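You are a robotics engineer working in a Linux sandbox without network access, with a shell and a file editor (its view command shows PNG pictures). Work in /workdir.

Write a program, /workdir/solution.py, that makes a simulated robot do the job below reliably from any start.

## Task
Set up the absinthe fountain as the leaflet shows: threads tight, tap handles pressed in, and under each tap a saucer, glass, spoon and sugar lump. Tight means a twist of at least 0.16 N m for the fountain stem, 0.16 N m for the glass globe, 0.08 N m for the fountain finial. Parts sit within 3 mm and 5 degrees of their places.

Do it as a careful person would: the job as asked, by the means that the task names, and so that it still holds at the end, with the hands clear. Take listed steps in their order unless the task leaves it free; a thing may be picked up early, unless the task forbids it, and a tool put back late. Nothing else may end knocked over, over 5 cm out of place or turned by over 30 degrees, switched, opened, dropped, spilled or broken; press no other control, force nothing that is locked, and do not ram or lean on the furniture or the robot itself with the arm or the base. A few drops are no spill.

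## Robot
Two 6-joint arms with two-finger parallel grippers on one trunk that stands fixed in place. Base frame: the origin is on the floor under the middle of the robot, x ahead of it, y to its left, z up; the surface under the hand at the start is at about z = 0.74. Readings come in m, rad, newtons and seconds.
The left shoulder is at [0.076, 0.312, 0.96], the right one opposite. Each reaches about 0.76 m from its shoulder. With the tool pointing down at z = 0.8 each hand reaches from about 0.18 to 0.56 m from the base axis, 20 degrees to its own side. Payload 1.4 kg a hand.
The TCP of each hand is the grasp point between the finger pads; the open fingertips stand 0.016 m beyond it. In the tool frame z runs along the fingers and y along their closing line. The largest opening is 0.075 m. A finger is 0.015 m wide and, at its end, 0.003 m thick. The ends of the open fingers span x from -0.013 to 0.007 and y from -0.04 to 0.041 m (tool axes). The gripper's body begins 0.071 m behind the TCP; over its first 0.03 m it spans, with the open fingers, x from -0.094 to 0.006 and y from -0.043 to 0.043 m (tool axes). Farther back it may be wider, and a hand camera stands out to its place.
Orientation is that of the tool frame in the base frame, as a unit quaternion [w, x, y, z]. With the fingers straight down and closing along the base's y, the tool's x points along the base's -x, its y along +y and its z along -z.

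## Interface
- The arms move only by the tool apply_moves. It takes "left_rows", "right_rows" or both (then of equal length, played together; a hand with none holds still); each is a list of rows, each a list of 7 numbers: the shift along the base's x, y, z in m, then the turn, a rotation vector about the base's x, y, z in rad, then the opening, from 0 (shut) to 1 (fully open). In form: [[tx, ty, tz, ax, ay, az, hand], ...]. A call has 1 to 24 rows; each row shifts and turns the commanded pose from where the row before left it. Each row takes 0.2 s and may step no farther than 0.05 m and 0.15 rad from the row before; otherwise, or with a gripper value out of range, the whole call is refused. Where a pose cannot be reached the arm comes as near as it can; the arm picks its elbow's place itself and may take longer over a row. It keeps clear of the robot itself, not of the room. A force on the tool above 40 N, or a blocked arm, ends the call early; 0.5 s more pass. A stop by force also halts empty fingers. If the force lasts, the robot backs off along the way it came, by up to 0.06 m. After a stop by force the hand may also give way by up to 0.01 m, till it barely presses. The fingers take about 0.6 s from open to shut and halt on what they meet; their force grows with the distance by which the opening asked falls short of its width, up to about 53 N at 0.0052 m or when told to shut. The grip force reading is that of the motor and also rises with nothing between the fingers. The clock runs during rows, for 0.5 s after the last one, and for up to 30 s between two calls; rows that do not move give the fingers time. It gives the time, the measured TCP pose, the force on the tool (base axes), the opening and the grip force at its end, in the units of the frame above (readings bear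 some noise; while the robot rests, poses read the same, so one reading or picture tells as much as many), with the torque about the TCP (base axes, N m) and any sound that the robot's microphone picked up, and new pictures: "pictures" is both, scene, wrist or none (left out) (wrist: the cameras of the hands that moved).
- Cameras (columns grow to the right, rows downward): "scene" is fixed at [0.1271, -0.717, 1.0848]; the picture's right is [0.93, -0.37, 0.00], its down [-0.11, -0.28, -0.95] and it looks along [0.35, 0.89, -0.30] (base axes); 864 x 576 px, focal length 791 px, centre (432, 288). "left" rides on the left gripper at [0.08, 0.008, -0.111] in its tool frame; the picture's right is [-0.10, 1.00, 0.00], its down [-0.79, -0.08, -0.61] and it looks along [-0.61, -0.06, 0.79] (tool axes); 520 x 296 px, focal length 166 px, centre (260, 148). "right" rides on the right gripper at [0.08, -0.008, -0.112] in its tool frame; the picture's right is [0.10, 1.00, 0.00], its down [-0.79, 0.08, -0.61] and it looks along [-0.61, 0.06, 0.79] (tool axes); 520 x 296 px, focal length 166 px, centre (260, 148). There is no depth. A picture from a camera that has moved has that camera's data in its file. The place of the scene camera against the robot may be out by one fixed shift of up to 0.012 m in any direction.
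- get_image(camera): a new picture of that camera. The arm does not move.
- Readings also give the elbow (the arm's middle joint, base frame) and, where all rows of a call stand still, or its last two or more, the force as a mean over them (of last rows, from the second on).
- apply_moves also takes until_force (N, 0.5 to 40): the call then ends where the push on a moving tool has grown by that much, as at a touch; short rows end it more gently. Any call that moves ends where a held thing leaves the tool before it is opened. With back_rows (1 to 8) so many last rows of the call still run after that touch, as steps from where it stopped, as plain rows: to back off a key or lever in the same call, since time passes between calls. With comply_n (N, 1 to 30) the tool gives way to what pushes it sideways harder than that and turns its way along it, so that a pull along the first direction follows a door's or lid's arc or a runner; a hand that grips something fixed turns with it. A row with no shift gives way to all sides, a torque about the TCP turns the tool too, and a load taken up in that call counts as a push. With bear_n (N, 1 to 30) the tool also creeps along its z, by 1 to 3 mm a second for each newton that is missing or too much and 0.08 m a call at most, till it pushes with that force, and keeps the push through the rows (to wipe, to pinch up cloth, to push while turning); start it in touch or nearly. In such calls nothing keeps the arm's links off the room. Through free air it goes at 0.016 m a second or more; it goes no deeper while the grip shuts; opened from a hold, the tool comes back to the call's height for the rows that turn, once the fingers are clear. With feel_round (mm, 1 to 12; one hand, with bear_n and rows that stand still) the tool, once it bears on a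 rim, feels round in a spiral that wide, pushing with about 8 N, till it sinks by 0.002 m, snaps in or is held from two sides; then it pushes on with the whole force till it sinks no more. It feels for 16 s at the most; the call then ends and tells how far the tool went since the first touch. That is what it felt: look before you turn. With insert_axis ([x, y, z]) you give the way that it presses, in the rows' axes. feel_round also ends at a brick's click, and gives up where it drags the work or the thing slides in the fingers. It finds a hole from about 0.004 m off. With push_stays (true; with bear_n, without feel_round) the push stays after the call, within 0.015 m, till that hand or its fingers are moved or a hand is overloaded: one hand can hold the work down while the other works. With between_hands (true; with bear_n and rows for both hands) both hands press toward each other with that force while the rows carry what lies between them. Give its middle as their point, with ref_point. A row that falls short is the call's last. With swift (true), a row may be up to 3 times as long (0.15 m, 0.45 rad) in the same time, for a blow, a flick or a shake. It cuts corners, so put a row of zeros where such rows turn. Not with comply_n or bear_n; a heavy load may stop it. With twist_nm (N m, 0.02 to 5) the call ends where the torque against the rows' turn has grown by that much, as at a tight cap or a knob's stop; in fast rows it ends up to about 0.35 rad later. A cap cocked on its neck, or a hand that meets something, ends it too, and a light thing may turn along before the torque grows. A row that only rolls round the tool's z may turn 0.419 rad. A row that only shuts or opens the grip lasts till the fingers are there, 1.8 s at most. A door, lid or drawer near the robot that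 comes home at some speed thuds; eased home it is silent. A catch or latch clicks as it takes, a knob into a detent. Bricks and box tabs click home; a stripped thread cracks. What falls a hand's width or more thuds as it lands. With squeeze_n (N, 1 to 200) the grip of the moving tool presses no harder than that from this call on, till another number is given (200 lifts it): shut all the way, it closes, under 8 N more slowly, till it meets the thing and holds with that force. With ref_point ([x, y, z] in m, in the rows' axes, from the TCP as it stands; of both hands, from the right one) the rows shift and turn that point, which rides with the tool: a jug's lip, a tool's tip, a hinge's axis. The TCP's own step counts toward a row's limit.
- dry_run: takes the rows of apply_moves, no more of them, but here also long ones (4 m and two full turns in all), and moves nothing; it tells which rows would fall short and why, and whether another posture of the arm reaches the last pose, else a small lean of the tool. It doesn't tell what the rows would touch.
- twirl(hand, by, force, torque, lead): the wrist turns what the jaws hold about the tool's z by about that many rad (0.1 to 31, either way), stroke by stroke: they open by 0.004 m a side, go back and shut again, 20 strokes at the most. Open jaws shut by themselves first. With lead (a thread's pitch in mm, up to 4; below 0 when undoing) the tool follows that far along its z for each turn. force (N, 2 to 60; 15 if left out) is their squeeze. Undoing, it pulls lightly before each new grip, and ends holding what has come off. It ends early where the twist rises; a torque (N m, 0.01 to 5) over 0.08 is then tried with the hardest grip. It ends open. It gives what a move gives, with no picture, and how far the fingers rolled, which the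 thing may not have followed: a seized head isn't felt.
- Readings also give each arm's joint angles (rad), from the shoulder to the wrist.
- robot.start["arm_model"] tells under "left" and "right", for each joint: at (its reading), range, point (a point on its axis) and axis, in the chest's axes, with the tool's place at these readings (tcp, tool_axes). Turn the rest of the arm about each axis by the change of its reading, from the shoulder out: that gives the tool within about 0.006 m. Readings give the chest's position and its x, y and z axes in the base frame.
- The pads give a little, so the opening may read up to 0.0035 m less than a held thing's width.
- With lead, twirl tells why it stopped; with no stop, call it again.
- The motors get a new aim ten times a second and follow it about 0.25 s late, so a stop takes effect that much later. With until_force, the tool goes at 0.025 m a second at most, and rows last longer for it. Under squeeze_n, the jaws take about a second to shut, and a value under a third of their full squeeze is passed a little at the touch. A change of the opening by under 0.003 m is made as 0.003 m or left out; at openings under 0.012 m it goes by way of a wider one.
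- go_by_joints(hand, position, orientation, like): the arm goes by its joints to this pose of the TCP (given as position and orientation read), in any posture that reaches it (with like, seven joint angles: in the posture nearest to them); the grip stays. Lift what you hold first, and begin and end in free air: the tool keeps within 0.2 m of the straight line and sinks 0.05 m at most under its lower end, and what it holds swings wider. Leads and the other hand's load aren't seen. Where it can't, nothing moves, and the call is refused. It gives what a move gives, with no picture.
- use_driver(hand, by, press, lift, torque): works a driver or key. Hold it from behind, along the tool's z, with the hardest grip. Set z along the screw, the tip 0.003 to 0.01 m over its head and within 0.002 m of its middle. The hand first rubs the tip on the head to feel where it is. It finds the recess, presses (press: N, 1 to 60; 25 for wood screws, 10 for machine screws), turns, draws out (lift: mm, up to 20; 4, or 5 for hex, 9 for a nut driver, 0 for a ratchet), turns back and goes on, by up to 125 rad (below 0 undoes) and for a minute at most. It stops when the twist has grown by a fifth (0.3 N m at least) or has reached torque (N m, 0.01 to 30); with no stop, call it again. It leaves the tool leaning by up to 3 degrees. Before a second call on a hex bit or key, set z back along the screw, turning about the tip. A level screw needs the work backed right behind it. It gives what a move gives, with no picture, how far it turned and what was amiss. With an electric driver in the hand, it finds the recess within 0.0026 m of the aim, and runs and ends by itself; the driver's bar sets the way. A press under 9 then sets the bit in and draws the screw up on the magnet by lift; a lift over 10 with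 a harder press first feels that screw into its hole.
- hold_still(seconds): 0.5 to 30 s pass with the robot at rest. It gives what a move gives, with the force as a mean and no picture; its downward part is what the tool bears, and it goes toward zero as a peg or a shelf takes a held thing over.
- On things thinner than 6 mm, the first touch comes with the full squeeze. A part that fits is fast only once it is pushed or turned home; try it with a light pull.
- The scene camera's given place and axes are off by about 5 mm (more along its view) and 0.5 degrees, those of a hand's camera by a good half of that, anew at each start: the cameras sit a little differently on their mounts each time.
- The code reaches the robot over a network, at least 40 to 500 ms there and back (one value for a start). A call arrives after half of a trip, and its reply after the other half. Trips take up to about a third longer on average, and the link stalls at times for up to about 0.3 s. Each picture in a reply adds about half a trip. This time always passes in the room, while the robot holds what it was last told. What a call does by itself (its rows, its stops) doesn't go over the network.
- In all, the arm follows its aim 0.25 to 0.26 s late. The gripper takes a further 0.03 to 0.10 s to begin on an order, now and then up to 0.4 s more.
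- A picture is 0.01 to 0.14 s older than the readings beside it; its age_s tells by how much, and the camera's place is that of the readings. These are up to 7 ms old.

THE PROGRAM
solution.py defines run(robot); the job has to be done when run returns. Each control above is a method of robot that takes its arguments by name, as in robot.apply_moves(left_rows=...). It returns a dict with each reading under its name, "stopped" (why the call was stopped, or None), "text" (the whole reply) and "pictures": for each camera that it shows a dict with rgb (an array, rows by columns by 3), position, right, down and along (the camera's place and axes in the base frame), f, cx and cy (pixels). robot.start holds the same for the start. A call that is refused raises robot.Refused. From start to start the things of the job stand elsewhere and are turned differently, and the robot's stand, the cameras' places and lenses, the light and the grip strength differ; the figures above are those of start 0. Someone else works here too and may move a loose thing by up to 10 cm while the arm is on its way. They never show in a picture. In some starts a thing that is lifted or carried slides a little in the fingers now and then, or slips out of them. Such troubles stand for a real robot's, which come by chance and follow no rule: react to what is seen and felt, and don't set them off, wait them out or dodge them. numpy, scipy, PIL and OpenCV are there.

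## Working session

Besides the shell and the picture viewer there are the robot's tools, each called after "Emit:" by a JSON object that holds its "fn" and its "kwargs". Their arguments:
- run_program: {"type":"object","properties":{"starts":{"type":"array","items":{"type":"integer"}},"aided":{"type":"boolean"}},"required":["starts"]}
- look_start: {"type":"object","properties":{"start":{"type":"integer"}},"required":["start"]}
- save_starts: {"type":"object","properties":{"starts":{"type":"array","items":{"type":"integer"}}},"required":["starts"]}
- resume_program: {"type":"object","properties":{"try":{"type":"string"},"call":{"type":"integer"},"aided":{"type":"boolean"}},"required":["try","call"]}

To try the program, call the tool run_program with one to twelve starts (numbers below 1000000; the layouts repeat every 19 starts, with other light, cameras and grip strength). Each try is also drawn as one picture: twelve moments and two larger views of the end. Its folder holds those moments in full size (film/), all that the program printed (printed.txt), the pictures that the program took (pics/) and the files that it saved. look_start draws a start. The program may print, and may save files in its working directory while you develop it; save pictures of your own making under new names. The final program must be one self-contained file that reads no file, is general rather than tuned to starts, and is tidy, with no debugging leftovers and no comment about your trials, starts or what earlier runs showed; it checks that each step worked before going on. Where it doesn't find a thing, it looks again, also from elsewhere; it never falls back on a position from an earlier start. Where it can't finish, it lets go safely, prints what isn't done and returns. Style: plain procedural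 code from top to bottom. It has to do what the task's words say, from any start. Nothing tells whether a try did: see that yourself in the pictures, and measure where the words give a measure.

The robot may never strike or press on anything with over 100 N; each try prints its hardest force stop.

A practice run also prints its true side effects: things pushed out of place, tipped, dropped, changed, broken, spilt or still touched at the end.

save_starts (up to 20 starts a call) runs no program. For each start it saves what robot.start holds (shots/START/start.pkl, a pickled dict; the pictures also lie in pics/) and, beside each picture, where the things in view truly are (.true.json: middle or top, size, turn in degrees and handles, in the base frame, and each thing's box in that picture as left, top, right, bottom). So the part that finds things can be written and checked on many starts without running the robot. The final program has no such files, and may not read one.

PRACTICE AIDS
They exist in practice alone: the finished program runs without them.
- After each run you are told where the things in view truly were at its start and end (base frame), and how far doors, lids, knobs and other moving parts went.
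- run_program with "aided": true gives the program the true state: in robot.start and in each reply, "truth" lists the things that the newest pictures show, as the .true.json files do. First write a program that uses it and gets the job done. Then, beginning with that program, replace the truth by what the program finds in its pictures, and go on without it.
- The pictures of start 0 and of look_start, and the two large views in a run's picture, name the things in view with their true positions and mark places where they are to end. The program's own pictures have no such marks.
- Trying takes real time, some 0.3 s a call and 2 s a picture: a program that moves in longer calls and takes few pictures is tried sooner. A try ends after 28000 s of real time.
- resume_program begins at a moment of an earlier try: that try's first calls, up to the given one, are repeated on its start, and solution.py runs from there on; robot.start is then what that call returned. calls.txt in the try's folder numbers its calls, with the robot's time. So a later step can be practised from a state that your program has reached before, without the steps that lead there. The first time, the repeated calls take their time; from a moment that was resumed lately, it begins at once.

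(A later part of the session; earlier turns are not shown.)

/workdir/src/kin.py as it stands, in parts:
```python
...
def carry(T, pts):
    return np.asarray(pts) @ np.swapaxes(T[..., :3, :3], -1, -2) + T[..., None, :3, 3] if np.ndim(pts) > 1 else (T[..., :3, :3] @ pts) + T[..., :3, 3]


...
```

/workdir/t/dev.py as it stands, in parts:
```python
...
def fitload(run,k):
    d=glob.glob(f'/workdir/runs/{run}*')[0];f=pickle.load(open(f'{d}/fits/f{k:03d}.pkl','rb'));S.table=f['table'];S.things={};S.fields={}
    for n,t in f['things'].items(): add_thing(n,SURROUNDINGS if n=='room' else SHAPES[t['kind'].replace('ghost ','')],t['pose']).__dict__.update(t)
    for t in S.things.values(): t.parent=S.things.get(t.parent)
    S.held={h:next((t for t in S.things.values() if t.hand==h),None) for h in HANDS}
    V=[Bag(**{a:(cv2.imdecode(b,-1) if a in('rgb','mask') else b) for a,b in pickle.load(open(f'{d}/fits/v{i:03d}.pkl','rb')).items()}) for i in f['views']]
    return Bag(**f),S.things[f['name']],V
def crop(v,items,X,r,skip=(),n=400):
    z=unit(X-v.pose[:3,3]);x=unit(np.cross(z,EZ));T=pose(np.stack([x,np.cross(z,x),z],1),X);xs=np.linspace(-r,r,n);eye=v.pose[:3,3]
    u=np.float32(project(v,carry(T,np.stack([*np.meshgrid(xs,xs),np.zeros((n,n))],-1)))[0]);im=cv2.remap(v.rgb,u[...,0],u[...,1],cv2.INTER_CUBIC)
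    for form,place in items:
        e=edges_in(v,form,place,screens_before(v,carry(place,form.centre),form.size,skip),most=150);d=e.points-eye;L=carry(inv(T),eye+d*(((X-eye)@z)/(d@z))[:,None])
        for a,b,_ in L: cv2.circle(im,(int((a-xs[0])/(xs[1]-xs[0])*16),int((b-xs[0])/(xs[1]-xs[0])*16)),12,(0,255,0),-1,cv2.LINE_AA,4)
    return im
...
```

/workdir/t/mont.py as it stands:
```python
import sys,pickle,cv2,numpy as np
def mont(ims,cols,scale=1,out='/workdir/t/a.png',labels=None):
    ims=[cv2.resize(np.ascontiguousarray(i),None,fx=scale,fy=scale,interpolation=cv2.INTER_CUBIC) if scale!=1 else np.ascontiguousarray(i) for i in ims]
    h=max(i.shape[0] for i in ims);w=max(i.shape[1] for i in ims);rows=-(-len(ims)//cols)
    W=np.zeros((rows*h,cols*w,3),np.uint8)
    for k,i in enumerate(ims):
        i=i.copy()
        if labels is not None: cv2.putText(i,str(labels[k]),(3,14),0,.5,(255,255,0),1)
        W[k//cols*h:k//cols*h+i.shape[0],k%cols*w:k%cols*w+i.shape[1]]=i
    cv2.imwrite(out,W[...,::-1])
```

Emit:
{"fn": "run_program", "kwargs": {"starts": [1,3,5,7,11,13], "aided": true}}

```text
start 1: the program ran to its end; ended at 480 s after 323 calls; force stops 0; side effects: none; picture: runs/037_start1/film.png
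truly, at the start (base frame, m): marble plinth middle [0.492, 0.233, 0.756], turned -90.0 degrees; tap bar middle [0.341, 0.214, 0.777], turned -90.0 degrees; rubber washer middle [0.346, 0.426, 0.757], turned -81.0 degrees; ice guard middle [0.595, -0.063, 0.796], turned 95.0 degrees; fountain lid middle [0.482, -0.031, 0.758], turned -32.0 degrees; bistro saucer middle [0.348, 0.733, 0.75], turned 97.0 degrees; absinthe glass middle [0.642, 0.68, 0.802], turned 104.0 degrees; absinthe spoon middle [0.471, 0.603, 0.753], turned 177.0 degrees; sugar lump middle [0.459, -0.26, 0.752], turned -135.0 degrees; bistro saucer middle [0.499, 0.732, 0.75], turned 138.0 degrees; absinthe glass middle [0.655, 0.778, 0.802], turned -13.0 degrees; absinthe spoon middle [0.468, 0.523, 0.753], turned 177.0 degrees; sugar lump middle [0.442, -0.29, 0.752], turned -105.0 degrees; fountain stem middle [0.649, 0.481, 0.76], turned -57.0 degrees; glass globe middle [0.7, -0.074, 0.81], turned -86.0 degrees; fountain finial middle [0.419, -0.176, 0.751], turned -164.0 degrees
truly, at the end (base frame, m): marble plinth middle [0.492, 0.233, 0.756], turned -90.0 degrees; tap bar middle [0.341, 0.214, 0.777], turned -90.0 degrees; rubber washer middle [0.346, 0.426, 0.757], turned -81.0 degrees; ice guard middle [0.595, -0.063, 0.796], turned 95.0 degrees; fountain lid middle [0.482, -0.031, 0.758], turned -32.0 degrees; bistro saucer middle [0.491, 0.115, 0.765], turned 24.0 degrees; absinthe glass middle [0.597, 0.689, 0.802], turned 126.0 degrees; absinthe spoon middle [0.471, 0.603, 0.753], turned 177.0 degrees; sugar lump middle [0.459, -0.26, 0.752], turned -135.0 degrees; bistro saucer middle [0.491, 0.352, 0.765], turned 130.0 degrees; absinthe glass middle [0.655, 0.778, 0.802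], turned -13.0 degrees; absinthe spoon middle [0.468, 0.523, 0.753], turned 177.0 degrees; sugar lump middle [0.442, -0.29, 0.752], turned -105.0 degrees; fountain stem middle [0.649, 0.481, 0.76], turned -57.0 degrees; glass globe middle [0.7, -0.074, 0.81], turned -86.0 degrees; fountain finial middle [0.419, -0.176, 0.751], turned -164.0 degrees

start 3: the program ran to its end; ended at 319 s after 166 calls; force stops 0; side effects: af glass1 is still touched; picture: runs/037_start3/film.png
truly, at the start (base frame, m): marble plinth middle [0.444, 0.275, 0.756], turned -93.0 degrees; tap bar middle [0.307, 0.257, 0.777], turned -102.0 degrees; rubber washer middle [0.306, 0.457, 0.757], turned -79.0 degrees; ice guard middle [0.455, -0.071, 0.796], turned 166.0 degrees; fountain lid middle [0.538, -0.276, 0.758], turned -125.0 degrees; bistro saucer middle [0.341, 0.729, 0.75], turned 118.0 degrees; absinthe glass middle [0.629, 0.566, 0.802], turned 93.0 degrees; absinthe spoon middle [0.494, 0.593, 0.753], turned 169.0 degrees; sugar lump middle [0.374, -0.245, 0.752], turned -130.0 degrees; bistro saucer middle [0.49, 0.728, 0.75], turned -174.0 degrees; absinthe glass middle [0.608, 0.681, 0.802], turned 0.0 degrees; absinthe spoon middle [0.479, 0.514, 0.753], turned 169.0 degrees; sugar lump middle [0.359, -0.276, 0.752], turned -100.0 degrees; fountain stem middle [0.685, 0.487, 0.86], turned -84.0 degrees; glass globe middle [0.624, -0.062, 0.81], turned -96.0 degrees; fountain finial middle [0.304, 0.069, 0.751], turned 120.0 degrees
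truly, at the end (base frame, m): marble plinth middle [0.444, 0.276, 0.756], turned -93.0 degrees; tap bar middle [0.307, 0.257, 0.777], turned -102.0 degrees; ice guard middle [0.455, -0.071, 0.796], turned 166.0 degrees; fountain lid middle [0.538, -0.276, 0.758], turned -125.0 degrees; bistro saucer middle [0.439, 0.157, 0.765], turned 39.0 degrees; absinthe glass middle [0.629, 0.566, 0.802], turned 93.0 degrees; absinthe spoon middle [0.494, 0.593, 0.753], turned 169.0 degrees; sugar lump middle [0.374, -0.245, 0.752], turned -130.0 degrees; bistro saucer middle [0.449, 0.393, 0.765], turned 149.0 degrees; absinthe glass middle [0.433, 0.153, 0.852], turned 23.0 degrees; absinthe spoon middle [0.479, 0.514, 0.753], turned 169.0 degrees; sugar lump middle [0.359, -0.276, 0.752], turned -100.0 degrees; fountain stem middle [0.685, 0.487, 0.86], turned -84.0 degrees; glass globe middle [0.624, -0.062, 0.81], turned -96.0 degrees; fountain finial middle [0.304, 0.069, 0.751], turned 120.0 degrees; tap handle middle [0.438, 0.001, 0.748], turned -30.0 degrees

start 5: the program ran to its end; ended at 583 s after 373 calls; force stops 0; side effects: none; picture: runs/037_start5/film.png
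truly, at the start (base frame, m): marble plinth middle [0.481, 0.224, 0.756], turned -90.0 degrees; tap bar middle [0.351, 0.246, 0.777], turned -85.0 degrees; rubber washer middle [0.35, 0.442, 0.757], turned -110.0 degrees; ice guard middle [0.468, -0.293, 0.796], turned 174.0 degrees; fountain lid middle [0.493, -0.024, 0.758], turned -107.0 degrees; bistro saucer middle [0.417, 0.741, 0.75], turned -84.0 degrees; absinthe glass middle [0.665, 0.591, 0.802], turned 6.0 degrees; absinthe spoon middle [0.526, 0.564, 0.753], turned 178.0 degrees; sugar lump middle [0.474, -0.186, 0.752], turned -92.0 degrees; bistro saucer middle [0.547, 0.713, 0.75], turned -97.0 degrees; absinthe glass middle [0.67, 0.727, 0.802], turned 0.0 degrees; absinthe spoon middle [0.523, 0.484, 0.753], turned 178.0 degrees; sugar lump middle [0.482, -0.219, 0.752], turned -62.0 degrees; fountain stem middle [0.718, 0.498, 0.86], turned -155.0 degrees; glass globe middle [0.679, -0.152, 0.797], turned 169.0 degrees; fountain finial middle [0.545, -0.116, 0.751], turned -4.0 degrees
truly, at the end (base frame, m): marble plinth middle [0.481, 0.224, 0.756], turned -90.0 degrees; tap bar middle [0.351, 0.246, 0.777], turned -85.0 degrees; rubber washer middle [0.35, 0.442, 0.757], turned -110.0 degrees; ice guard middle [0.468, -0.293, 0.796], turned 174.0 degrees; fountain lid middle [0.493, -0.024, 0.758], turned -107.0 degrees; bistro saucer middle [0.481, 0.342, 0.765], turned -146.0 degrees; absinthe glass middle [0.666, 0.591, 0.802], turned 5.0 degrees; absinthe spoon middle [0.526, 0.564, 0.753], turned 178.0 degrees; sugar lump middle [0.474, -0.186, 0.752], turned -92.0 degrees; bistro saucer middle [0.479, 0.108, 0.765], turned -122.0 degrees; absinthe glass middle [0.48, 0.107,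 0.822], turned -40.0 degrees; absinthe spoon middle [0.523, 0.484, 0.753], turned 178.0 degrees; sugar lump middle [0.482, -0.219, 0.752], turned -62.0 degrees; fountain stem middle [0.718, 0.498, 0.86], turned -155.0 degrees; glass globe middle [0.679, -0.152, 0.797], turned 169.0 degrees; fountain finial middle [0.545, -0.116, 0.751], turned -4.0 degrees

start 7: the program ran to its end; ended at 395 s after 270 calls; force stops 0; side effects: none; picture: runs/037_start7/film.png
truly, at the start (base frame, m): marble plinth middle [0.377, 0.149, 0.756], turned -89.0 degrees; tap bar middle [0.269, 0.203, 0.777], turned -88.0 degrees; rubber washer middle [0.281, 0.442, 0.757], turned -88.0 degrees; ice guard middle [0.379, -0.206, 0.796], turned 140.0 degrees; fountain lid middle [0.403, -0.087, 0.758], turned -84.0 degrees; bistro saucer middle [0.298, 0.659, 0.75], turned 92.0 degrees; absinthe glass middle [0.596, 0.569, 0.802], turned -106.0 degrees; absinthe spoon middle [0.411, 0.517, 0.753], turned 179.0 degrees; sugar lump middle [0.272, -0.257, 0.752], turned -116.0 degrees; bistro saucer middle [0.444, 0.69, 0.75], turned -81.0 degrees; absinthe glass middle [0.584, 0.676, 0.802], turned -91.0 degrees; absinthe spoon middle [0.409, 0.437, 0.753], turned 179.0 degrees; sugar lump middle [0.266, -0.29, 0.752], turned -86.0 degrees; fountain stem middle [0.619, 0.447, 0.86], turned -122.0 degrees; glass globe middle [0.525, -0.212, 0.797], turned 170.0 degrees; fountain finial middle [0.627, -0.338, 0.751], turned -2.0 degrees
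truly, at the end (base frame, m): marble plinth middle [0.377, 0.149, 0.756], turned -89.0 degrees; tap bar middle [0.269, 0.203, 0.777], turned -88.0 degrees; rubber washer middle [0.281, 0.442, 0.757], turned -88.0 degrees; ice guard middle [0.379, -0.206, 0.796], turned 140.0 degrees; bistro saucer middle [0.378, 0.031, 0.765], turned 4.0 degrees; absinthe glass middle [0.596, 0.569, 0.802], turned -106.0 degrees; absinthe spoon middle [0.411, 0.517, 0.753], turned 179.0 degrees; sugar lump middle [0.272, -0.257, 0.752], turned -116.0 degrees; bistro saucer middle [0.375, 0.266, 0.765], turned -121.0 degrees; absinthe glass middle [0.584, 0.675, 0.802], turned -90.0 degrees; absinthe spoon middle [0.409, 0.437, 0.753], turned 179.0 degrees; sugar lump middle [0.266, -0.29, 0.752], turned -86.0 degrees; fountain stem middle [0.619, 0.447, 0.86], turned -122.0 degrees; glass globe middle [0.525, -0.212, 0.797], turned 170.0 degrees; fountain finial middle [0.627, -0.338, 0.751], turned -2.0 degrees; tap handle middle [0.379, -0.279, 0.748], turned 147.0 degrees

start 11: the program ran to its end; ended at 1123 s after 790 calls; force stops 0; side effects: none; picture: runs/037_start11/film.png
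truly, at the start (base frame, m): marble plinth middle [0.49, 0.243, 0.756], turned -93.0 degrees; tap bar middle [0.362, 0.273, 0.777], turned -89.0 degrees; rubber washer middle [0.367, 0.46, 0.757], turned -84.0 degrees; ice guard middle [0.535, -0.237, 0.796], turned -62.0 degrees; fountain lid middle [0.514, -0.111, 0.758], turned -9.0 degrees; bistro saucer middle [0.392, 0.762, 0.75], turned -178.0 degrees; absinthe glass middle [0.699, 0.625, 0.802], turned 16.0 degrees; absinthe spoon middle [0.481, 0.589, 0.753], turned -173.0 degrees; sugar lump middle [0.399, -0.267, 0.752], turned -111.0 degrees; bistro saucer middle [0.547, 0.727, 0.75], turned -100.0 degrees; absinthe glass middle [0.683, 0.747, 0.802], turned 125.0 degrees; absinthe spoon middle [0.49, 0.51, 0.753], turned -173.0 degrees; sugar lump middle [0.395, -0.301, 0.752], turned -81.0 degrees; fountain stem middle [0.666, 0.485, 0.76], turned -67.0 degrees; glass globe middle [0.668, -0.154, 0.797], turned 123.0 degrees; fountain finial middle [0.361, 0.067, 0.751], turned 95.0 degrees
truly, at the end (base frame, m): marble plinth middle [0.49, 0.243, 0.756], turned -93.0 degrees; tap bar middle [0.362, 0.273, 0.777], turned -89.0 degrees; rubber washer middle [0.367, 0.46, 0.757], turned -84.0 degrees; ice guard middle [0.535, -0.237, 0.796], turned -62.0 degrees; fountain lid middle [0.514, -0.111, 0.758], turned -9.0 degrees; bistro saucer middle [0.483, 0.125, 0.765], turned 125.0 degrees; absinthe glass middle [0.497, 0.363, 0.822], turned -32.0 degrees; absinthe spoon middle [0.467, 0.365, 0.886], turned 176.0 degrees; sugar lump middle [0.499, 0.363, 0.895], turned -3.0 degrees; bistro saucer middle [0.496, 0.36, 0.765], turned -163.0 degrees; absinthe glass middle [0.485, 0.125, 0.822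], turned 98.0 degrees; absinthe spoon middle [0.456, 0.128, 0.886], turned 177.0 degrees; sugar lump middle [0.486, 0.127, 0.895], turned -2.0 degrees; fountain stem middle [0.666, 0.485, 0.76], turned -67.0 degrees; glass globe middle [0.668, -0.154, 0.797], turned 123.0 degrees; fountain finial middle [0.361, 0.067, 0.751], turned 95.0 degrees

start 13: the program ran to its end; ended at 117 s after 69 calls; force stops 0; side effects: none; picture: runs/037_start13/film.png
truly, at the start (base frame, m): marble plinth middle [0.388, 0.259, 0.756], turned -88.0 degrees; tap bar middle [0.262, 0.285, 0.777], turned -97.0 degrees; rubber washer middle [0.281, 0.514, 0.757], turned -80.0 degrees; ice guard middle [0.575, -0.282, 0.796], turned -77.0 degrees; fountain lid middle [0.349, 0.025, 0.758], turned 175.0 degrees; bistro saucer middle [0.298, 0.745, 0.75], turned -8.0 degrees; absinthe glass middle [0.566, 0.553, 0.802], turned -144.0 degrees; absinthe spoon middle [0.406, 0.583, 0.753], turned 178.0 degrees; sugar lump middle [0.275, -0.237, 0.752], turned -103.0 degrees; bistro saucer middle [0.445, 0.726, 0.75], turned -82.0 degrees; absinthe glass middle [0.575, 0.779, 0.802], turned 95.0 degrees; absinthe spoon middle [0.403, 0.504, 0.753], turned 178.0 degrees; sugar lump middle [0.276, -0.271, 0.752], turned -73.0 degrees; fountain stem middle [0.559, 0.695, 0.759], turned 27.0 degrees; glass globe middle [0.502, -0.112, 0.797], turned 62.0 degrees; fountain finial middle [0.413, -0.25, 0.751], turned 154.0 degrees
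truly, at the end (base frame, m): marble plinth middle [0.388, 0.259, 0.756], turned -88.0 degrees; tap bar middle [0.262, 0.285, 0.777], turned -97.0 degrees; rubber washer middle [0.281, 0.514, 0.757], turned -80.0 degrees; ice guard middle [0.575, -0.282, 0.796], turned -77.0 degrees; fountain lid middle [0.349, 0.025, 0.758], turned 175.0 degrees; bistro saucer middle [0.298, 0.745, 0.75], turned -8.0 degrees; absinthe glass middle [0.566, 0.553, 0.802], turned -144.0 degrees; absinthe spoon middle [0.406, 0.583, 0.753], turned 178.0 degrees; sugar lump middle [0.275, -0.237, 0.752], turned -103.0 degrees; bistro saucer middle [0.391, 0.141, 0.765], turned -101.0 degrees; absinthe glass middle [0.575, 0.779, 0.802], turned 95.0 degrees; absinthe spoon middle [0.403, 0.504, 0.753], turned 178.0 degrees; sugar lump middle [0.276, -0.271, 0.752], turned -73.0 degrees; fountain stem middle [0.559, 0.695, 0.759], turned 27.0 degrees; glass globe middle [0.502, -0.112, 0.797], turned 62.0 degrees; fountain finial middle [0.413, -0.25, 0.751], turned 154.0 degrees
~~^^
Refused: 1.0013333333333334 is not a number from 0 to 1
```

```bash
cd /workdir; for s in 1 3 5 7 13; do echo "== $s"; grep -v "\] place \|\] hold \|\] align\|checkpoint\|stroke\|\] inspect\|  File \|^    [a-z~^]" runs/037_start$s/log.txt | cut -c1-160 | tail -22; done
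```

```text
== 1
  350   shut, expected 47.0 F[ 0.2  0.1 -0.4] M[-0.01, -0.02, -0.04] gap 0.0 grip 39
  354 TROUBLE the fingers did not close on the glass 1
  354 ===== glass 1 left c1.7 at [ 0.   0.  46.2] w47/69 p33/34 to [483.4 101.7 754.1] final
  368   shut, expected 47.0 F[-0.4 -0.3  0.5] M[0.02, -0.03, 0.02] gap 0.0 grip 12
  372 TROUBLE the fingers did not close on the glass 1
  372 ===== glass 1 left c1.7 at [ 0.   0.  46.2] w47/69 p33/34 to [483.4 101.7 754.1] final
  390   shut, expected 47.0 F[ 0.8  0.4 -0.5] M[-0.02, 0.0, -0.03] gap 0.0 grip 3
  393 TROUBLE the fingers did not close on the glass 1
  393 ===== glass 1 left c1.9 at [ 0.   0.  46.2] w47/69 p33/34 to [483.4 101.7 754.1] final
  413   shut, expected 47.0 F[ 0.8  0.6 -0.4] M[0.02, 0.03, 0.01] gap 0.0 grip 5
  417 TROUBLE the fingers did not close on the glass 1
  417 ===== glass 1 left c2.0 at [ 0.   0.  45.4] w48/70 p31/30 to [483.4 101.7 754.1] final
  431   shut, expected 47.5 F[-0.3  0.  -0.1] M[-0.02, 0.01, 0.0] gap 0.0 grip 11
  435 TROUBLE the fingers did not close on the glass 1
  435 ===== glass 1 left c1.7 at [ 0.   0.  46.2] w47/69 p33/34 to [483.4 101.7 754.1] final
  455   shut, expected 47.0 F[-0.1 -0.5 -0.3] M[0.02, -0.03, 0.04] gap 0.0 grip 6
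  459 TROUBLE the fingers did not close on the glass 1
  459 ===== glass 1 left c1.7 at [ 0.   0.  46.2] w47/69 p33/34 to [483.4 101.7 754.1] final
  476   shut, expected 47.0 F[ 1.   0.6 -0.5] M[-0.01, -0.02, 0.02] gap 0.0 grip 3
  480 TROUBLE the fingers did not close on the glass 1
  480 FAILED glass 1 the fingers did not close on the glass 1
  480 end cpu 31
== 3
   85   off [ 0.8 -0.6 -0.4] 0.4 deg
  120   off [ 0.7 -0.1 -0.2] 0.3 deg
  122 plinth [444 276 756] -93.0/0 saucer [439 157 765] 39.0/0 saucer [490 728 750] -174.0/0
  122 ===== saucer 2 left c3.2 at [ 0.  47.8 15.8] w5/11 p35/35 to [446.7 392.7 755. ] final
  152   shut, expected 4.6 F[-0.3 -0.2 -0.1] M[-0.01, 0.0, -0.06] gap 2.4 grip 29
  196   crept [-0.  -0.9 -0. ] [-0.1 -0.9 -2.6] F[-0.6 -0.4  0.1] M[0.03, 0.06, 0.01] gap 2.2 grip 27
  203   off [-1.2  0.5 -0.6] 0.2 deg
  246   off [-1.9  0.6  0.1] 0.5 deg
  248 plinth [444 276 756] -93.0/0 saucer [439 157 765] 39.0/0 saucer [449 393 765] 149.0/0
  248 ===== glass 1 left c1.5 at [ 0.   0.  45.9] w48/70 p30/30 to [434.7 158.9 758. ] final
  276   shut, expected 47.5 F[1.1 0.8 0.2] M[-0.07, -0.01, -0.04] gap 50.9 grip 36
  312 TROUBLE the glass 1 moved in the fingers
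  319 TROUBLE there is no spot to put the glass 1 down
  319 TROUBLE there is no spot to put the glass 1 down
  319 TROUBLE there is no spot to put the glass 1 down
  319 TROUBLE there is no spot to put the glass 1 down
  319 TROUBLE there is no spot to put the glass 1 down
  319 TROUBLE there is no spot to put the glass 1 down
  319 TROUBLE there is no spot to put the glass 1 down
  319 TROUBLE there is no spot to put the glass 1 down
  319 FAILED glass 1 there is no spot to put the glass 1 down
  319 end cpu 48
== 5
  446   shut, expected 47.2 F[-1.3 -0.7  0.2] M[0.01, -0.07, 0.02] gap 57.8 grip 39
  450 TROUBLE the fingers did not close on the glass 2
  450 ===== glass 2 left c1.7 at [ 0.   0.  48.3] w47/69 p35/35 to [475.7 343.6 754.1] final
  462   shut, expected 47.2 F[-1.9 -1.   0.2] M[-0.01, -0.05, 0.0] gap 59.4 grip 34
  466 TROUBLE the fingers did not close on the glass 2
  466 ===== glass 2 left c1.7 at [ 0.   0.  48.3] w47/69 p35/36 to [475.7 343.6 754.1] final
  484   shut, expected 47.2 F[0.1 0.1 0.3] M[-0.01, -0.04, 0.02] gap 57.4 grip 39
  488 TROUBLE the fingers did not close on the glass 2
  488 ===== glass 2 left c1.6 at [ 0.   0.  48.3] w47/69 p35/36 to [475.7 343.6 754.1] final
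  507   shut, expected 47.2 F[-1.3 -1.   0.3] M[-0.03, -0.03, 0.01] gap 58.1 grip 34
  511 TROUBLE the fingers did not close on the glass 2
  511 ===== glass 2 left c1.6 at [ 0.   0.  48.3] w47/69 p35/36 to [475.7 343.6 754.1] final
  533   shut, expected 47.2 F[-1.1 -0.4  0.2] M[0.02, -0.07, -0.02] gap 57.8 grip 39
  538 TROUBLE the fingers did not close on the glass 2
  538 ===== glass 2 left c1.6 at [ 0.   0.  48.3] w47/69 p35/36 to [475.7 343.6 754.1] final
  556   shut, expected 47.2 F[ 1.4  0.4 -0.2] M[0.0, -0.01, 0.02] gap 57.1 grip 34
  560 TROUBLE the fingers did not close on the glass 2
  560 ===== glass 2 left c1.6 at [ 0.   0.  48.3] w47/69 p35/36 to [475.7 343.6 754.1] final
  578   shut, expected 47.2 F[-0.3 -0.2  0. ] M[-0.01, -0.09, -0.01] gap 57.4 grip 36
  582 TROUBLE the fingers did not close on the glass 2
  582 FAILED glass 2 the fingers did not close on the glass 2
  582 end cpu 35
== 7
  273   shut, expected 47.4 F[-0.4 -0.2  0.7] M[0.05, 0.07, 0.02] gap 57.6 grip 34
  277 TROUBLE the fingers did not close on the glass 1
  277 ===== glass 1 left c1.7 at [ 0.   0.  51.9] w47/69 p31/32 to [384.5  26.2 755.2] final
  292   shut, expected 47.4 F[-2.5 -1.3  0.7] M[0.0, -0.04, 0.0] gap 57.2 grip 33
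  295 TROUBLE the fingers did not close on the glass 1
  295 ===== glass 1 left c1.7 at [ 0.   0.  51.9] w47/69 p31/32 to [384.5  26.2 755.2] final
  309   shut, expected 47.4 F[0.2 0.4 0.2] M[-0.03, 0.01, -0.01] gap 57.2 grip 34
  312 TROUBLE the fingers did not close on the glass 1
  312 ===== glass 1 left c1.7 at [ 0.   0.  51.9] w47/69 p31/32 to [384.5  26.2 755.2] final
  330   shut, expected 47.4 F[-0.6 -0.4 -0.3] M[0.05, -0.04, -0.01] gap 56.5 grip 38
  334 TROUBLE the fingers did not close on the glass 1
  334 ===== glass 1 left c1.8 at [ 0.   0.  51.9] w47/69 p31/32 to [384.5  26.2 755.2] final
  351   shut, expected 47.4 F[ 0.1  0.3 -0.1] M[0.03, -0.05, 0.02] gap 56.9 grip 34
  355 TROUBLE the fingers did not close on the glass 1
  355 ===== glass 1 left c1.8 at [ 0.   0.  51.9] w47/69 p31/32 to [384.5  26.2 755.2] final
  374   shut, expected 47.4 F[-0.1  0.1 -0.2] M[0.05, -0.05, -0.01] gap 56.5 grip 33
  378 TROUBLE the fingers did not close on the glass 1
  378 ===== glass 1 left c1.8 at [ 0.   0.  51.9] w47/69 p31/32 to [384.5  26.2 755.2] final
  391   shut, expected 47.4 F[-0.8 -0.4  0.2] M[-0.04, 0.02, -0.01] gap 56.9 grip 38
  395 TROUBLE the fingers did not close on the glass 1
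  395 FAILED glass 1 the fingers did not close on the glass 1
  395 end cpu 27
== 13
    0 ===== saucer 1 left c3.2 at [ 0.  48.  15.9] w5/13 p36/36 to [382.7 133.1 753.6] final
   25   shut, expected 4.6 F[ 0.4  0.6 -0.5] M[0.01, 0.01, 0.04] gap 3.4 grip 32
   78   crept [-0.3 -0.6  0. ] [ 0.6 -0.  -1.6] F[-0.1  0.4  2.4] M[-0.06, 0.07, -0.01] gap 3.4 grip 32
   86   off [-0.   0.  -0.2] 0.2 deg
  116   off [-0.1  0.3 -0.5] 0.1 deg
  116 Traceback (most recent call last):
         ~~~~^^^^^^^
    T=truth_now();data.append((n,first,len(SHOTS),T));pickle.dump(data,open('truth.pkl','wb'))
    S.now=r=S.robot.apply_moves(left_rows=[[0,0,0,0,0,0,S.gap['left']/MAX_GAP]],right_rows=[[0,0,0,0,0,0,S.gap['right']/MAX_GAP]],pictures='both');return r.get(
            ~~~~~~~~~~~~~~~~~~~^^^^^^^^^^^^^^^^^^^^^^^^^^^^^^^^^^^^^^^^^^^^^^^^^^^^^^^^^^^^^^^^^^^^^^^^^^^^^^^^^^^^^^^^^^^^^^^^^^^^^^^^^^^^^^^^^^^
           ~~~~~~~~~~~~^^
Refused: 1.0013333333333334 is not a number from 0 to 1

  116 end cpu 9
```

```bash
cd /workdir; grep "glass" runs/037_start1/log.txt | cut -c1-150 | head -14; grep "glass" runs/037_start5/log.txt | cut -c1-150 | head -34; grep "shut\|== glass" runs/037_start11/log.txt | cut -c1-150; cat t/ov.py
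```

```text
  260 ===== glass 1 left c1.7 at [ 0.   0.  46.2] w47/69 p33/34 to [483.4 101.7 754.1] final
  279   [48] place glass 1 d[-0.1 0. -0. ] r[0. -0. -0.] sup [8] [281]
  279 TROUBLE the glass 1 is not where it was
  305   [49] found 0.27 glass 1 d[-0.6 1.9 0.6] r[0. -0. -0.] sup [24 28 29 24] [221 232 238 205]
  305 ===== glass 1 left c2.0 at [ 0.   0.  45.4] w48/70 p31/30 to [483.4 101.7 754.1] final
  310   [50] place glass 1 d[-0.1 0.8 -0. ] r[-0. -0. -0.] sup [25] [242]
  312   [51] place glass 1 d[0.2 -0.1 0.1] r[0. 0. 0.] sup [25 17] [247 260]
  316   [52] place glass 1 d[0.1 -0.5 0.3] r[0. 0. 0.] sup [22 19 20] [246 264 244]
  329 TROUBLE the fingers did not close on the glass 1
  329 ===== glass 1 left c1.9 at [ 0.   0.  46.2] w47/69 p33/34 to [483.4 101.7 754.1] final
  333   [53] place glass 1 d[0.1 -0.1 0. ] r[0. 0. 0.] sup [13] [253]
  336   [54] place glass 1 d[0.1 0.1 0.1] r[-0. -0. -0.] sup [13 12] [251 245]
  341   [55] place glass 1 d[0. -0. -0.] r[0. 0. 0.] sup [12 12 11] [244 245 232]
  354 TROUBLE the fingers did not close on the glass 1
  237 ===== glass 1 left c3.0 at [ 0.   0.  81.6] w62/72 p18/19 to [478.  109.3 755.3] final
  253   [42] place glass 1 d[-1.5 1.9 0.1] r[-0.1 -0.1 -0.1] sup [27] [138]
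  256   [43] place glass 1 d[-0.7 1.3 0.1] r[-0.1 -0. -0. ] sup [34 19] [144 242]
  261   [44] place glass 1 d[0.1 0.2 0.1] r[-0. -0. -0.] sup [33 20 20] [140 237 238]
  267   [45] hold glass 1 d[-0.6 -0.1 0.2] r[0. -0.1 -0.1] sup [32] [197]
  290   [46] hold glass 1 d[-0.6 0.1 0.4] r[-0. -0.1 0. ] sup [20 27] [279 180]
  290   [47] align glass 1 d[-0.2 0.  0.2] r[-0. -0. 0.] sup [20 28] [280 182]
  304   [51] align glass 1 d[-0.2 0.1 -0. ] r[-0. -0.1 0. ] sup [21 27] [280 204]
  334   [55] inspect glass 1 d[0.5 0.2 1.9] r[-0.3 0.5 -0. ] sup [16 29] [232 189]
  334 checkpoint glass1 call 203 cpu 22
  366   [59] inspect glass 1 d[0. -0.4 1.2] r[0.1 0.3 -0. ] sup [20 18 17 22] [197 200 215 132]
  367 plinth [481 224 756] -90.0/0 glass [665 591 802] 6.0/0 glass [480 107 822] -40.0/0
  367 ===== glass 2 left c1.6 at [ 0.   0.  48.3] w47/69 p35/36 to [475.7 343.6 754.1] final
  383   [63] place glass 2 d[-0.3 0.6 0. ] r[-0. -0. -0.] sup [20] [296]
  386   [64] place glass 2 d[-0.3 0.4 -0. ] r[-0. -0. -0.] sup [20 13] [286 257]
  395   [65] place glass 2 d[-0.4 0.5 -0.1] r[-0. -0. -0.] sup [19 14 18] [298 261 247]
  404 TROUBLE the fingers did not close on the glass 2
  404 ===== glass 2 left c1.6 at [ 0.   0.  48.3] w47/69 p35/36 to [475.7 343.6 754.1] final
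  407   [66] place glass 2 d[0.2 -0.6 -0. ] r[0. 0. 0.] sup [21] [254]
  410   [67] place glass 2 d[-0.2 0.4 -0. ] r[-0. -0. -0.] sup [19 15] [246 251]
  419   [68] place glass 2 d[-0.3 0.8 0. ] r[-0.1 -0. -0.1] sup [17 18 22] [252 250 241]
  428 TROUBLE the fingers did not close on the glass 2
  428 ===== glass 2 left c1.6 at [ 0.   0.  48.3] w47/69 p35/36 to [475.7 343.6 754.1] final
  432   [69] place glass 2 d[0.4 -0.8 -0. ] r[0. 0. 0.] sup [21] [245]
  435   [70] place glass 2 d[-0.2 0.6 0. ] r[-0. -0. -0.] sup [19 18] [255 254]
  439   [71] place glass 2 d[-0.3 0.6 0. ] r[-0.1 -0. -0.1] sup [16 22 20] [253 256 247]
  450 TROUBLE the fingers did not close on the glass 2
  450 ===== glass 2 left c1.7 at [ 0.   0.  48.3] w47/69 p35/35 to [475.7 343.6 754.1] final
  453   [72] place glass 2 d[0.3 -0.9 -0.1] r[0. -0. 0.] sup [19] [253]
  456   [73] place glass 2 d[-0.2 0.2 -0.1] r[-0. -0. -0.] sup [18 21] [251 258]
  460   [74] place glass 2 d[-0.2 0.3 -0. ] r[-0. -0. -0.] sup [17 22 19] [247 252 250]
  466 TROUBLE the fingers did not close on the glass 2
  466 ===== glass 2 left c1.7 at [ 0.   0.  48.3] w47/69 p35/36 to [475.7 343.6 754.1] final
  470   [75] place glass 2 d[0.4 -0.9 -0. ] r[0. 0. 0.] sup [20] [247]
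   25   shut, expected 4.6 F[-0.1 -0.4  0.7] M[-0.06, 0.02, 0.0] gap 3.5 grip 31
  132   shut, expected 3.9 F[-0.1  0.2 -0.3] M[-0.01, 0.04, -0.01] gap 3.4 grip 31
  216 ===== glass 1 left c3.5 at [ 0.   0.  92.2] w63/75 p11/12 to [483.4 128.4 755.2] final
  246   shut, expected 62.6 F[ 1.7  0.9 -0.2] M[0.05, 0.0, -0.02] gap 62.1 grip 40
  330 ===== glass 2 left c1.4 at [ 0.   0.  52.4] w47/69 p31/31 to [495.9 363.1 754.8] final
  361   shut, expected 47.4 F[-0.3 -0.4 -0.2] M[0.04, -0.01, 0.01] gap 56.2 grip 40
  365 ===== glass 2 left c1.5 at [ 0.   0.  55.7] w47/69 p31/31 to [495.9 363.1 754.8] final
  378   shut, expected 47.1 F[-2.  -0.9  0.7] M[-0.03, -0.03, 0.05] gap 57.3 grip 39
  382 ===== glass 2 left c1.5 at [ 0.   0.  52.4] w47/69 p31/31 to [495.9 363.1 754.8] final
  398   shut, expected 47.4 F[1.3 0.6 0.1] M[-0.06, 0.01, 0.03] gap 56.6 grip 40
  403 ===== glass 2 left c1.5 at [ 0.   0.  52.4] w47/69 p31/31 to [495.9 363.1 754.8] final
  416   shut, expected 47.4 F[-0.8 -0.6  0.3] M[0.03, -0.02, -0.01] gap 56.4 grip 40
  421 ===== glass 2 left c1.5 at [ 0.   0.  52.4] w47/69 p31/31 to [495.9 363.1 754.8] final
  435   shut, expected 47.4 F[0.2 0.  0.7] M[-0.01, 0.03, 0.02] gap 54.9 grip 39
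  534   shut, expected 10.7 F[-0.2  0.2  0.6] M[0.01, 0.01, -0.02] gap 9.6 grip 31
  603   shut, expected 10.7 F[-0.1 -0.1 -0.3] M[0.04, 0.02, 0.0] gap 9.5 grip 27
  661   shut, expected 10.7 F[-0.6 -0.8  0.5] M[-0.02, 0.03, 0.0] gap 9.6 grip 32
  715   shut, expected 10.7 F[-0.1  0.1 -0.4] M[-0.01, 0.06, -0.05] gap 9.6 grip 32
  770   shut, expected 10.7 F[-0.  -0.3  0.2] M[0.01, -0.02, -0.02] gap 9.7 grip 26
  815   shut, expected 10.7 F[0.6 0.2 0.3] M[0.0, 0.01, 0.01] gap 9.7 grip 31
  872   shut, expected 15.6 F[-0.1 -0.2  0.1] M[-0.02, -0.05, 0.0] gap 15.6 grip 6
  950   shut, expected 15.6 F[ 0.4 -0.1  0.1] M[0.01, -0.01, 0.01] gap 15.9 grip 6
  988   shut, expected 15.6 F[-0.8 -0.3  0.1] M[0.0, -0.02, -0.01] gap 15.9 grip 5
 1033   shut, expected 15.6 F[-0.5  0.6 -0. ] M[-0.02, -0.01, 0.02] gap 15.9 grip 6
 1078   shut, expected 15.6 F[-1.6 -0.2  0.3] M[-0.02, 0.03, 0.02] gap 15.9 grip 6
import sys,glob,cv2
sys.path.insert(0,'/workdir/t');from mont import mont
fs=sorted(glob.glob('/workdir/runs/%s/ov/*.jpg'%sys.argv[1]))
if len(sys.argv)>2: fs=[fs[i] for i in eval(sys.argv[2]) if i<len(fs)]
mont([cv2.imread(f)[...,::-1] for f in fs],int(sys.argv[3]) if len(sys.argv)>3 else 4)
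```

```bash
cd /workdir; cat > t/gl3.py <<'EOF'
exec(open('/workdir/t/dev.py').read())
ims=[]
for run,k in eval(sys.argv[1]):
    f,th,V=fitload(run,k)
    for v in V[-1:]:
        P=f.place if not f.hand else v.tools[f.hand]@f.place
        ims.append(crop(v,[],carry(P,np.array([0,0,.0625])),.075,[th.name],400));ims.append(crop(v,[(th.shape,P)],carry(P,np.array([0,0,.0625])),.075,[th.name],400))
mont(ims,4)
EOF
python3 t/gl3.py "[('037_start5',63),('037_start5',64),('037_start5',42),('037_start5',46),('037_start1',50),('037_start1',53)]"
```

```text
Traceback (most recent call last):
  File "/workdir/t/gl3.py", line 4, in <module>
    f,th,V=fitload(run,k)
           ~~~~~~~^^^^^^^
  File "<string>", line 88, in fitload
FileNotFoundError: [Errno 2] No such file or directory: '/workdir/runs/037_start11/fits/f050.pkl'
```

View /workdir/t/a.png

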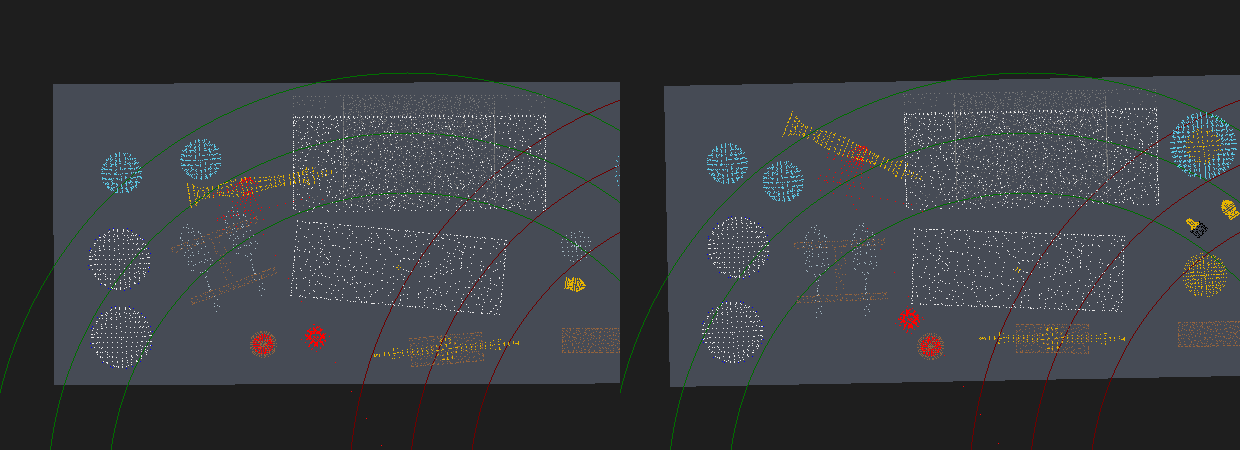

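```bash
cd /workdir; sed -i "s#d=glob.glob(f'/workdir/runs/{run}\*')\[0\]#d=sorted(glob.glob(f'/workdir/runs/{run}*'),key=len)[0]#" t/dev.py; python3 t/gl3.py "[('037_start5',63),('037_start5',64),('037_start5',42),('037_start5',46),('037_start1',50),('037_start1',53)]"
```

```text
(no output)
```

View /workdir/t/a.png

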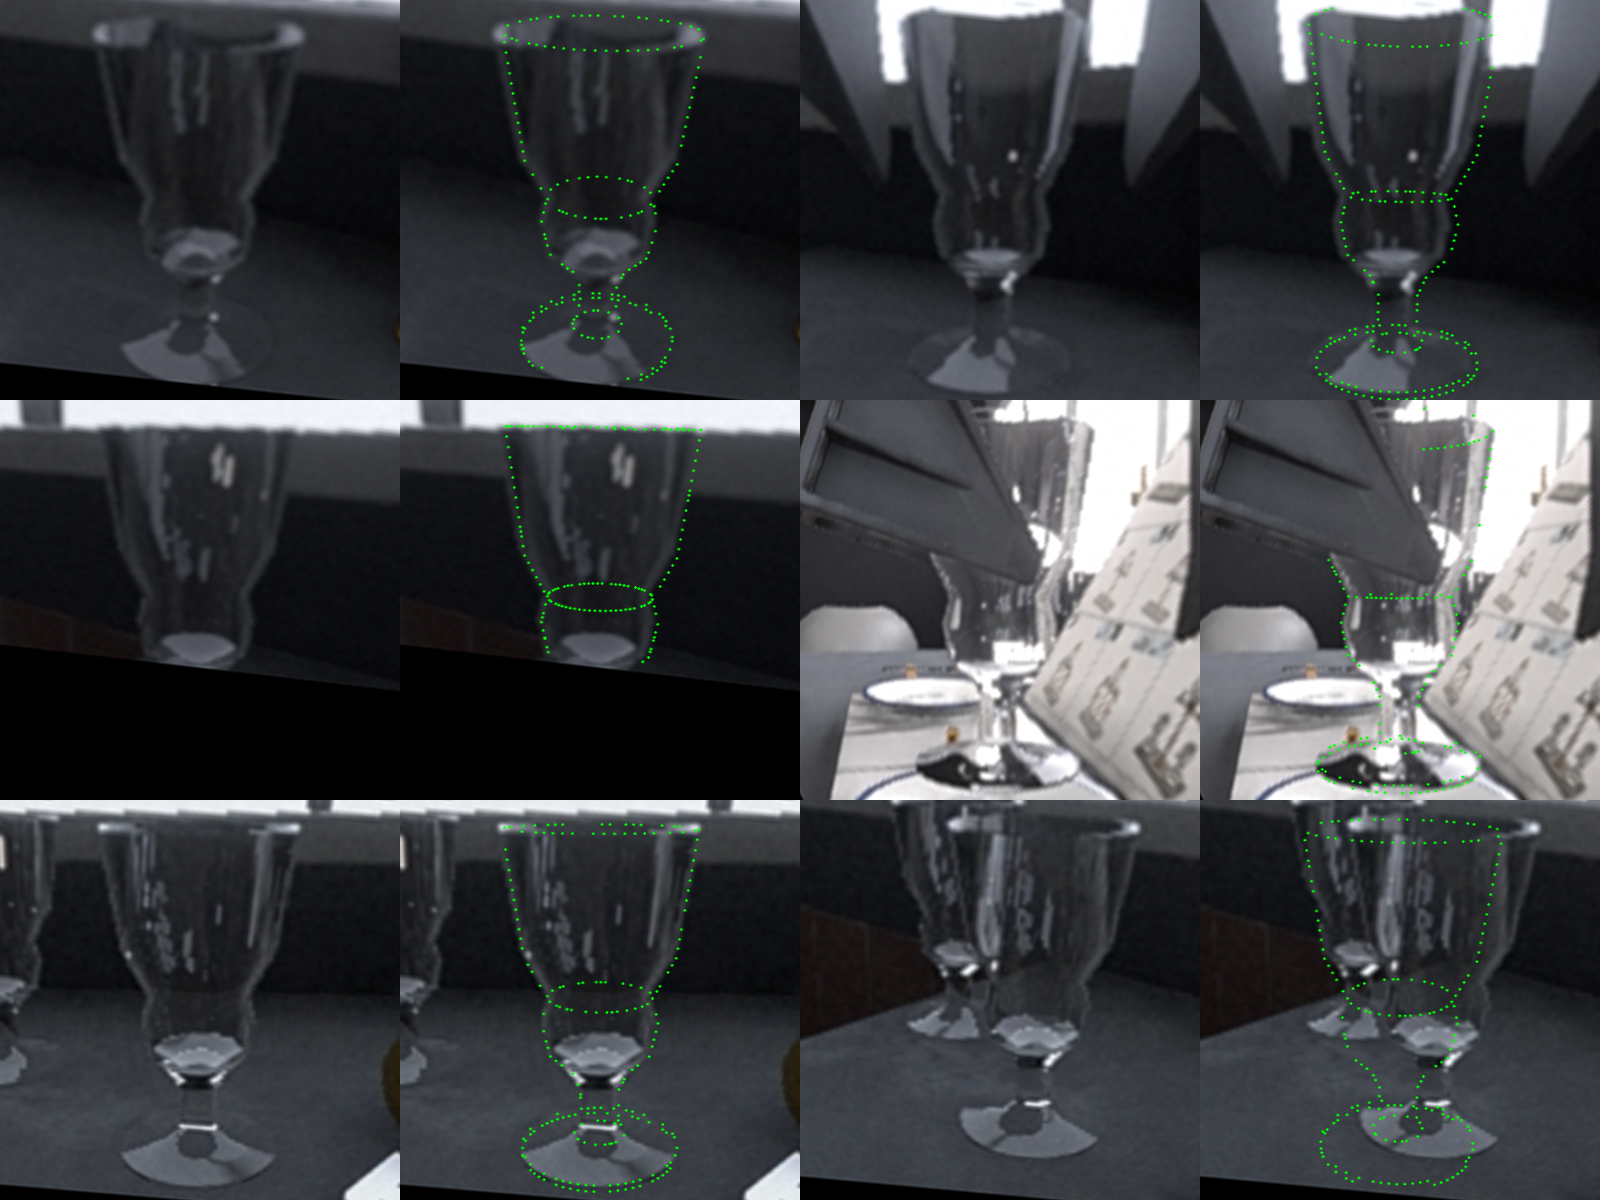

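```bash
cd /workdir; grep "inspect glass\|crept\|  off\|TROUBLE" runs/037_start11/log.txt | cut -c1-130 | tail -n +7; cat > t/gl3.py <<'EOF'
exec(open('/workdir/t/dev.py').read())
ims=[]
for run,k in eval(sys.argv[1]):
    f,th,V=fitload(run,k)
    for v in V:
        P=f.place if not f.hand else v.tools[f.hand]@f.place
        ims.append(crop(v,[],carry(P,np.array([0,0,.055])),.085,[th.name],400))
mont(ims,4)
EOF
python3 t/gl3.py "[('037_start5',59)]+[('037_start11',int(k)) for k in '$(grep "inspect glass.*sup \[.. .. .. ..\]" runs/037_start11/log.txt | sed 's/.*  \[\([0-9]*\)\] inspect.*/\1/' | tr '\n' ' ')'.split()]"
```

```text
  299   crept [-0.1  0.3  0. ] [ 3.5 -0.9  2.7] F[-1.   0.4  2.6] M[0.13, 0.12, 0.0] gap 62.0 grip 39
  306   [55] inspect glass 1 d[0.3 0.6 1.4] r[-0.3 0.1 0. ] sup [17 23] [260 240]
  306   off [0.6 1.1 1.7] 0.3 deg
  329   [59] inspect glass 1 d[0.2 -0.1 1.8] r[0.1 0. -0. ] sup [29 20 27 19] [221 188 192 221]
  329   off [0.2 2.3 1.6] 0.1 deg
  365 TROUBLE the fingers did not close on the glass 2
  382 TROUBLE the fingers did not close on the glass 2
  403 TROUBLE the fingers did not close on the glass 2
  421 TROUBLE the fingers did not close on the glass 2
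  482   crept [ 0.4 -0.4 -0. ] [4.7 0.9 2.8] F[ 1.3  1.  -1. ] M[-0.03, 0.03, 0.02] gap 54.3 grip 37
  488   [88] inspect glass 2 d[0.7 -0.3 0.2] r[-0.2 0.4 -0. ] sup [17 27] [178 130]
  488   off [ 0.6 -0.3 -0.2] 0.4 deg
  512   [92] inspect glass 2 d[0.8 0.7 1.6] r[-0.7 -0.1 0. ] sup [21 30 22 24] [226 217 256 286]
  512   off [0.8 0.5 1.3] 0.7 deg
  579   crept [-0.   0.2  0. ] [ 3.  -1.5  1.4] F[-0.6  0.5  1.1] M[0.0, -0.02, 0.02] gap 9.6 grip 31
  584   [111] inspect glass 1 d[-0.1 0.  0.1] r[0. -0. 0.] sup [21 27] [225 242]
  584   off [ 2.8 -2.2  0.5] 0.4 deg
  584 TROUBLE the spoon 1 sits off its place
  626   crept [ 0.4  0.3 -0. ] [ 1.  -1.2  0.8] F[-0.2  0.2  0.7] M[-0.02, -0.03, -0.05] gap 9.5 grip 28
  632   [128] inspect glass 1 d[-0. -0.1 0.2] r[0. 0. 0.] sup [23 33] [156 103]
  632   off [ 1.2 -0.9 -0.1] 0.9 deg
  690   crept [-0.   0.3  0. ] [ 2.9 -0.6  1.9] F[1.9 1.2 1.7] M[0.04, 0.04, -0.03] gap 9.6 grip 32
  695   [145] inspect glass 2 d[0. 0. 0.2] r[-0. 0. -0.] sup [30 28] [222 216]
  695   off [2.4 0.8 0.4] 1.1 deg
  695 TROUBLE the spoon 2 sits off its place
  745   crept [ 0.3 -0.5 -0. ] [3.8 0.7 1.4] F[-0.8  0.4  1.7] M[0.01, -0.01, -0.01] gap 9.7 grip 32
  750   [162] inspect glass 2 d[0. -0.2 0.2] r[0. 0. -0.] sup [26 23] [209 261]
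  750   off [2.  1.3 0.5] 0.8 deg
  750 TROUBLE the spoon 2 sits off its place
  792   crept [ 0.1  0.3 -0. ] [3.5 0.6 1.3] F[0.1 0.3 2.3] M[0.01, -0.02, 0.01] gap 9.7 grip 27
  796   [179] inspect glass 2 d[-0.1 -0.1 0. ] r[0. -0. 0.] sup [30 22] [204 164]
  796   off [2.7 1.4 0. ] 0.8 deg
  796 TROUBLE the spoon 2 sits off its place
  847   crept [ 0.6  0.6 -0. ] [2.6 0.4 0.7] F[-1.2  0.1  0.6] M[0.03, -0.01, -0.01] gap 9.6 grip 31
  852   [196] inspect glass 2 d[0.1 -0.1 0.2] r[0. 0. -0.] sup [26 22] [202 222]
  852   off [ 1.4  0.9 -0.1] 1.1 deg
  916   crept [ 0.7  0.1 -0. ] [2.6 1.3 1.1] F[4.3 3.  1.5] M[-0.05, 0.02, -0.03] gap 15.7 grip 6
  921   off [ 0.9  1.5 -0.5] 2.6 deg
 1117   crept [ 0.1  0.2 -0. ] [ 1.1 -0.2  1.2] F[0.3 0.  4.2] M[0.07, 0.05, -0.01] gap 15.9 grip 7
 1122   off [ 1.1  0.1 -0.6] 1.7 deg
```

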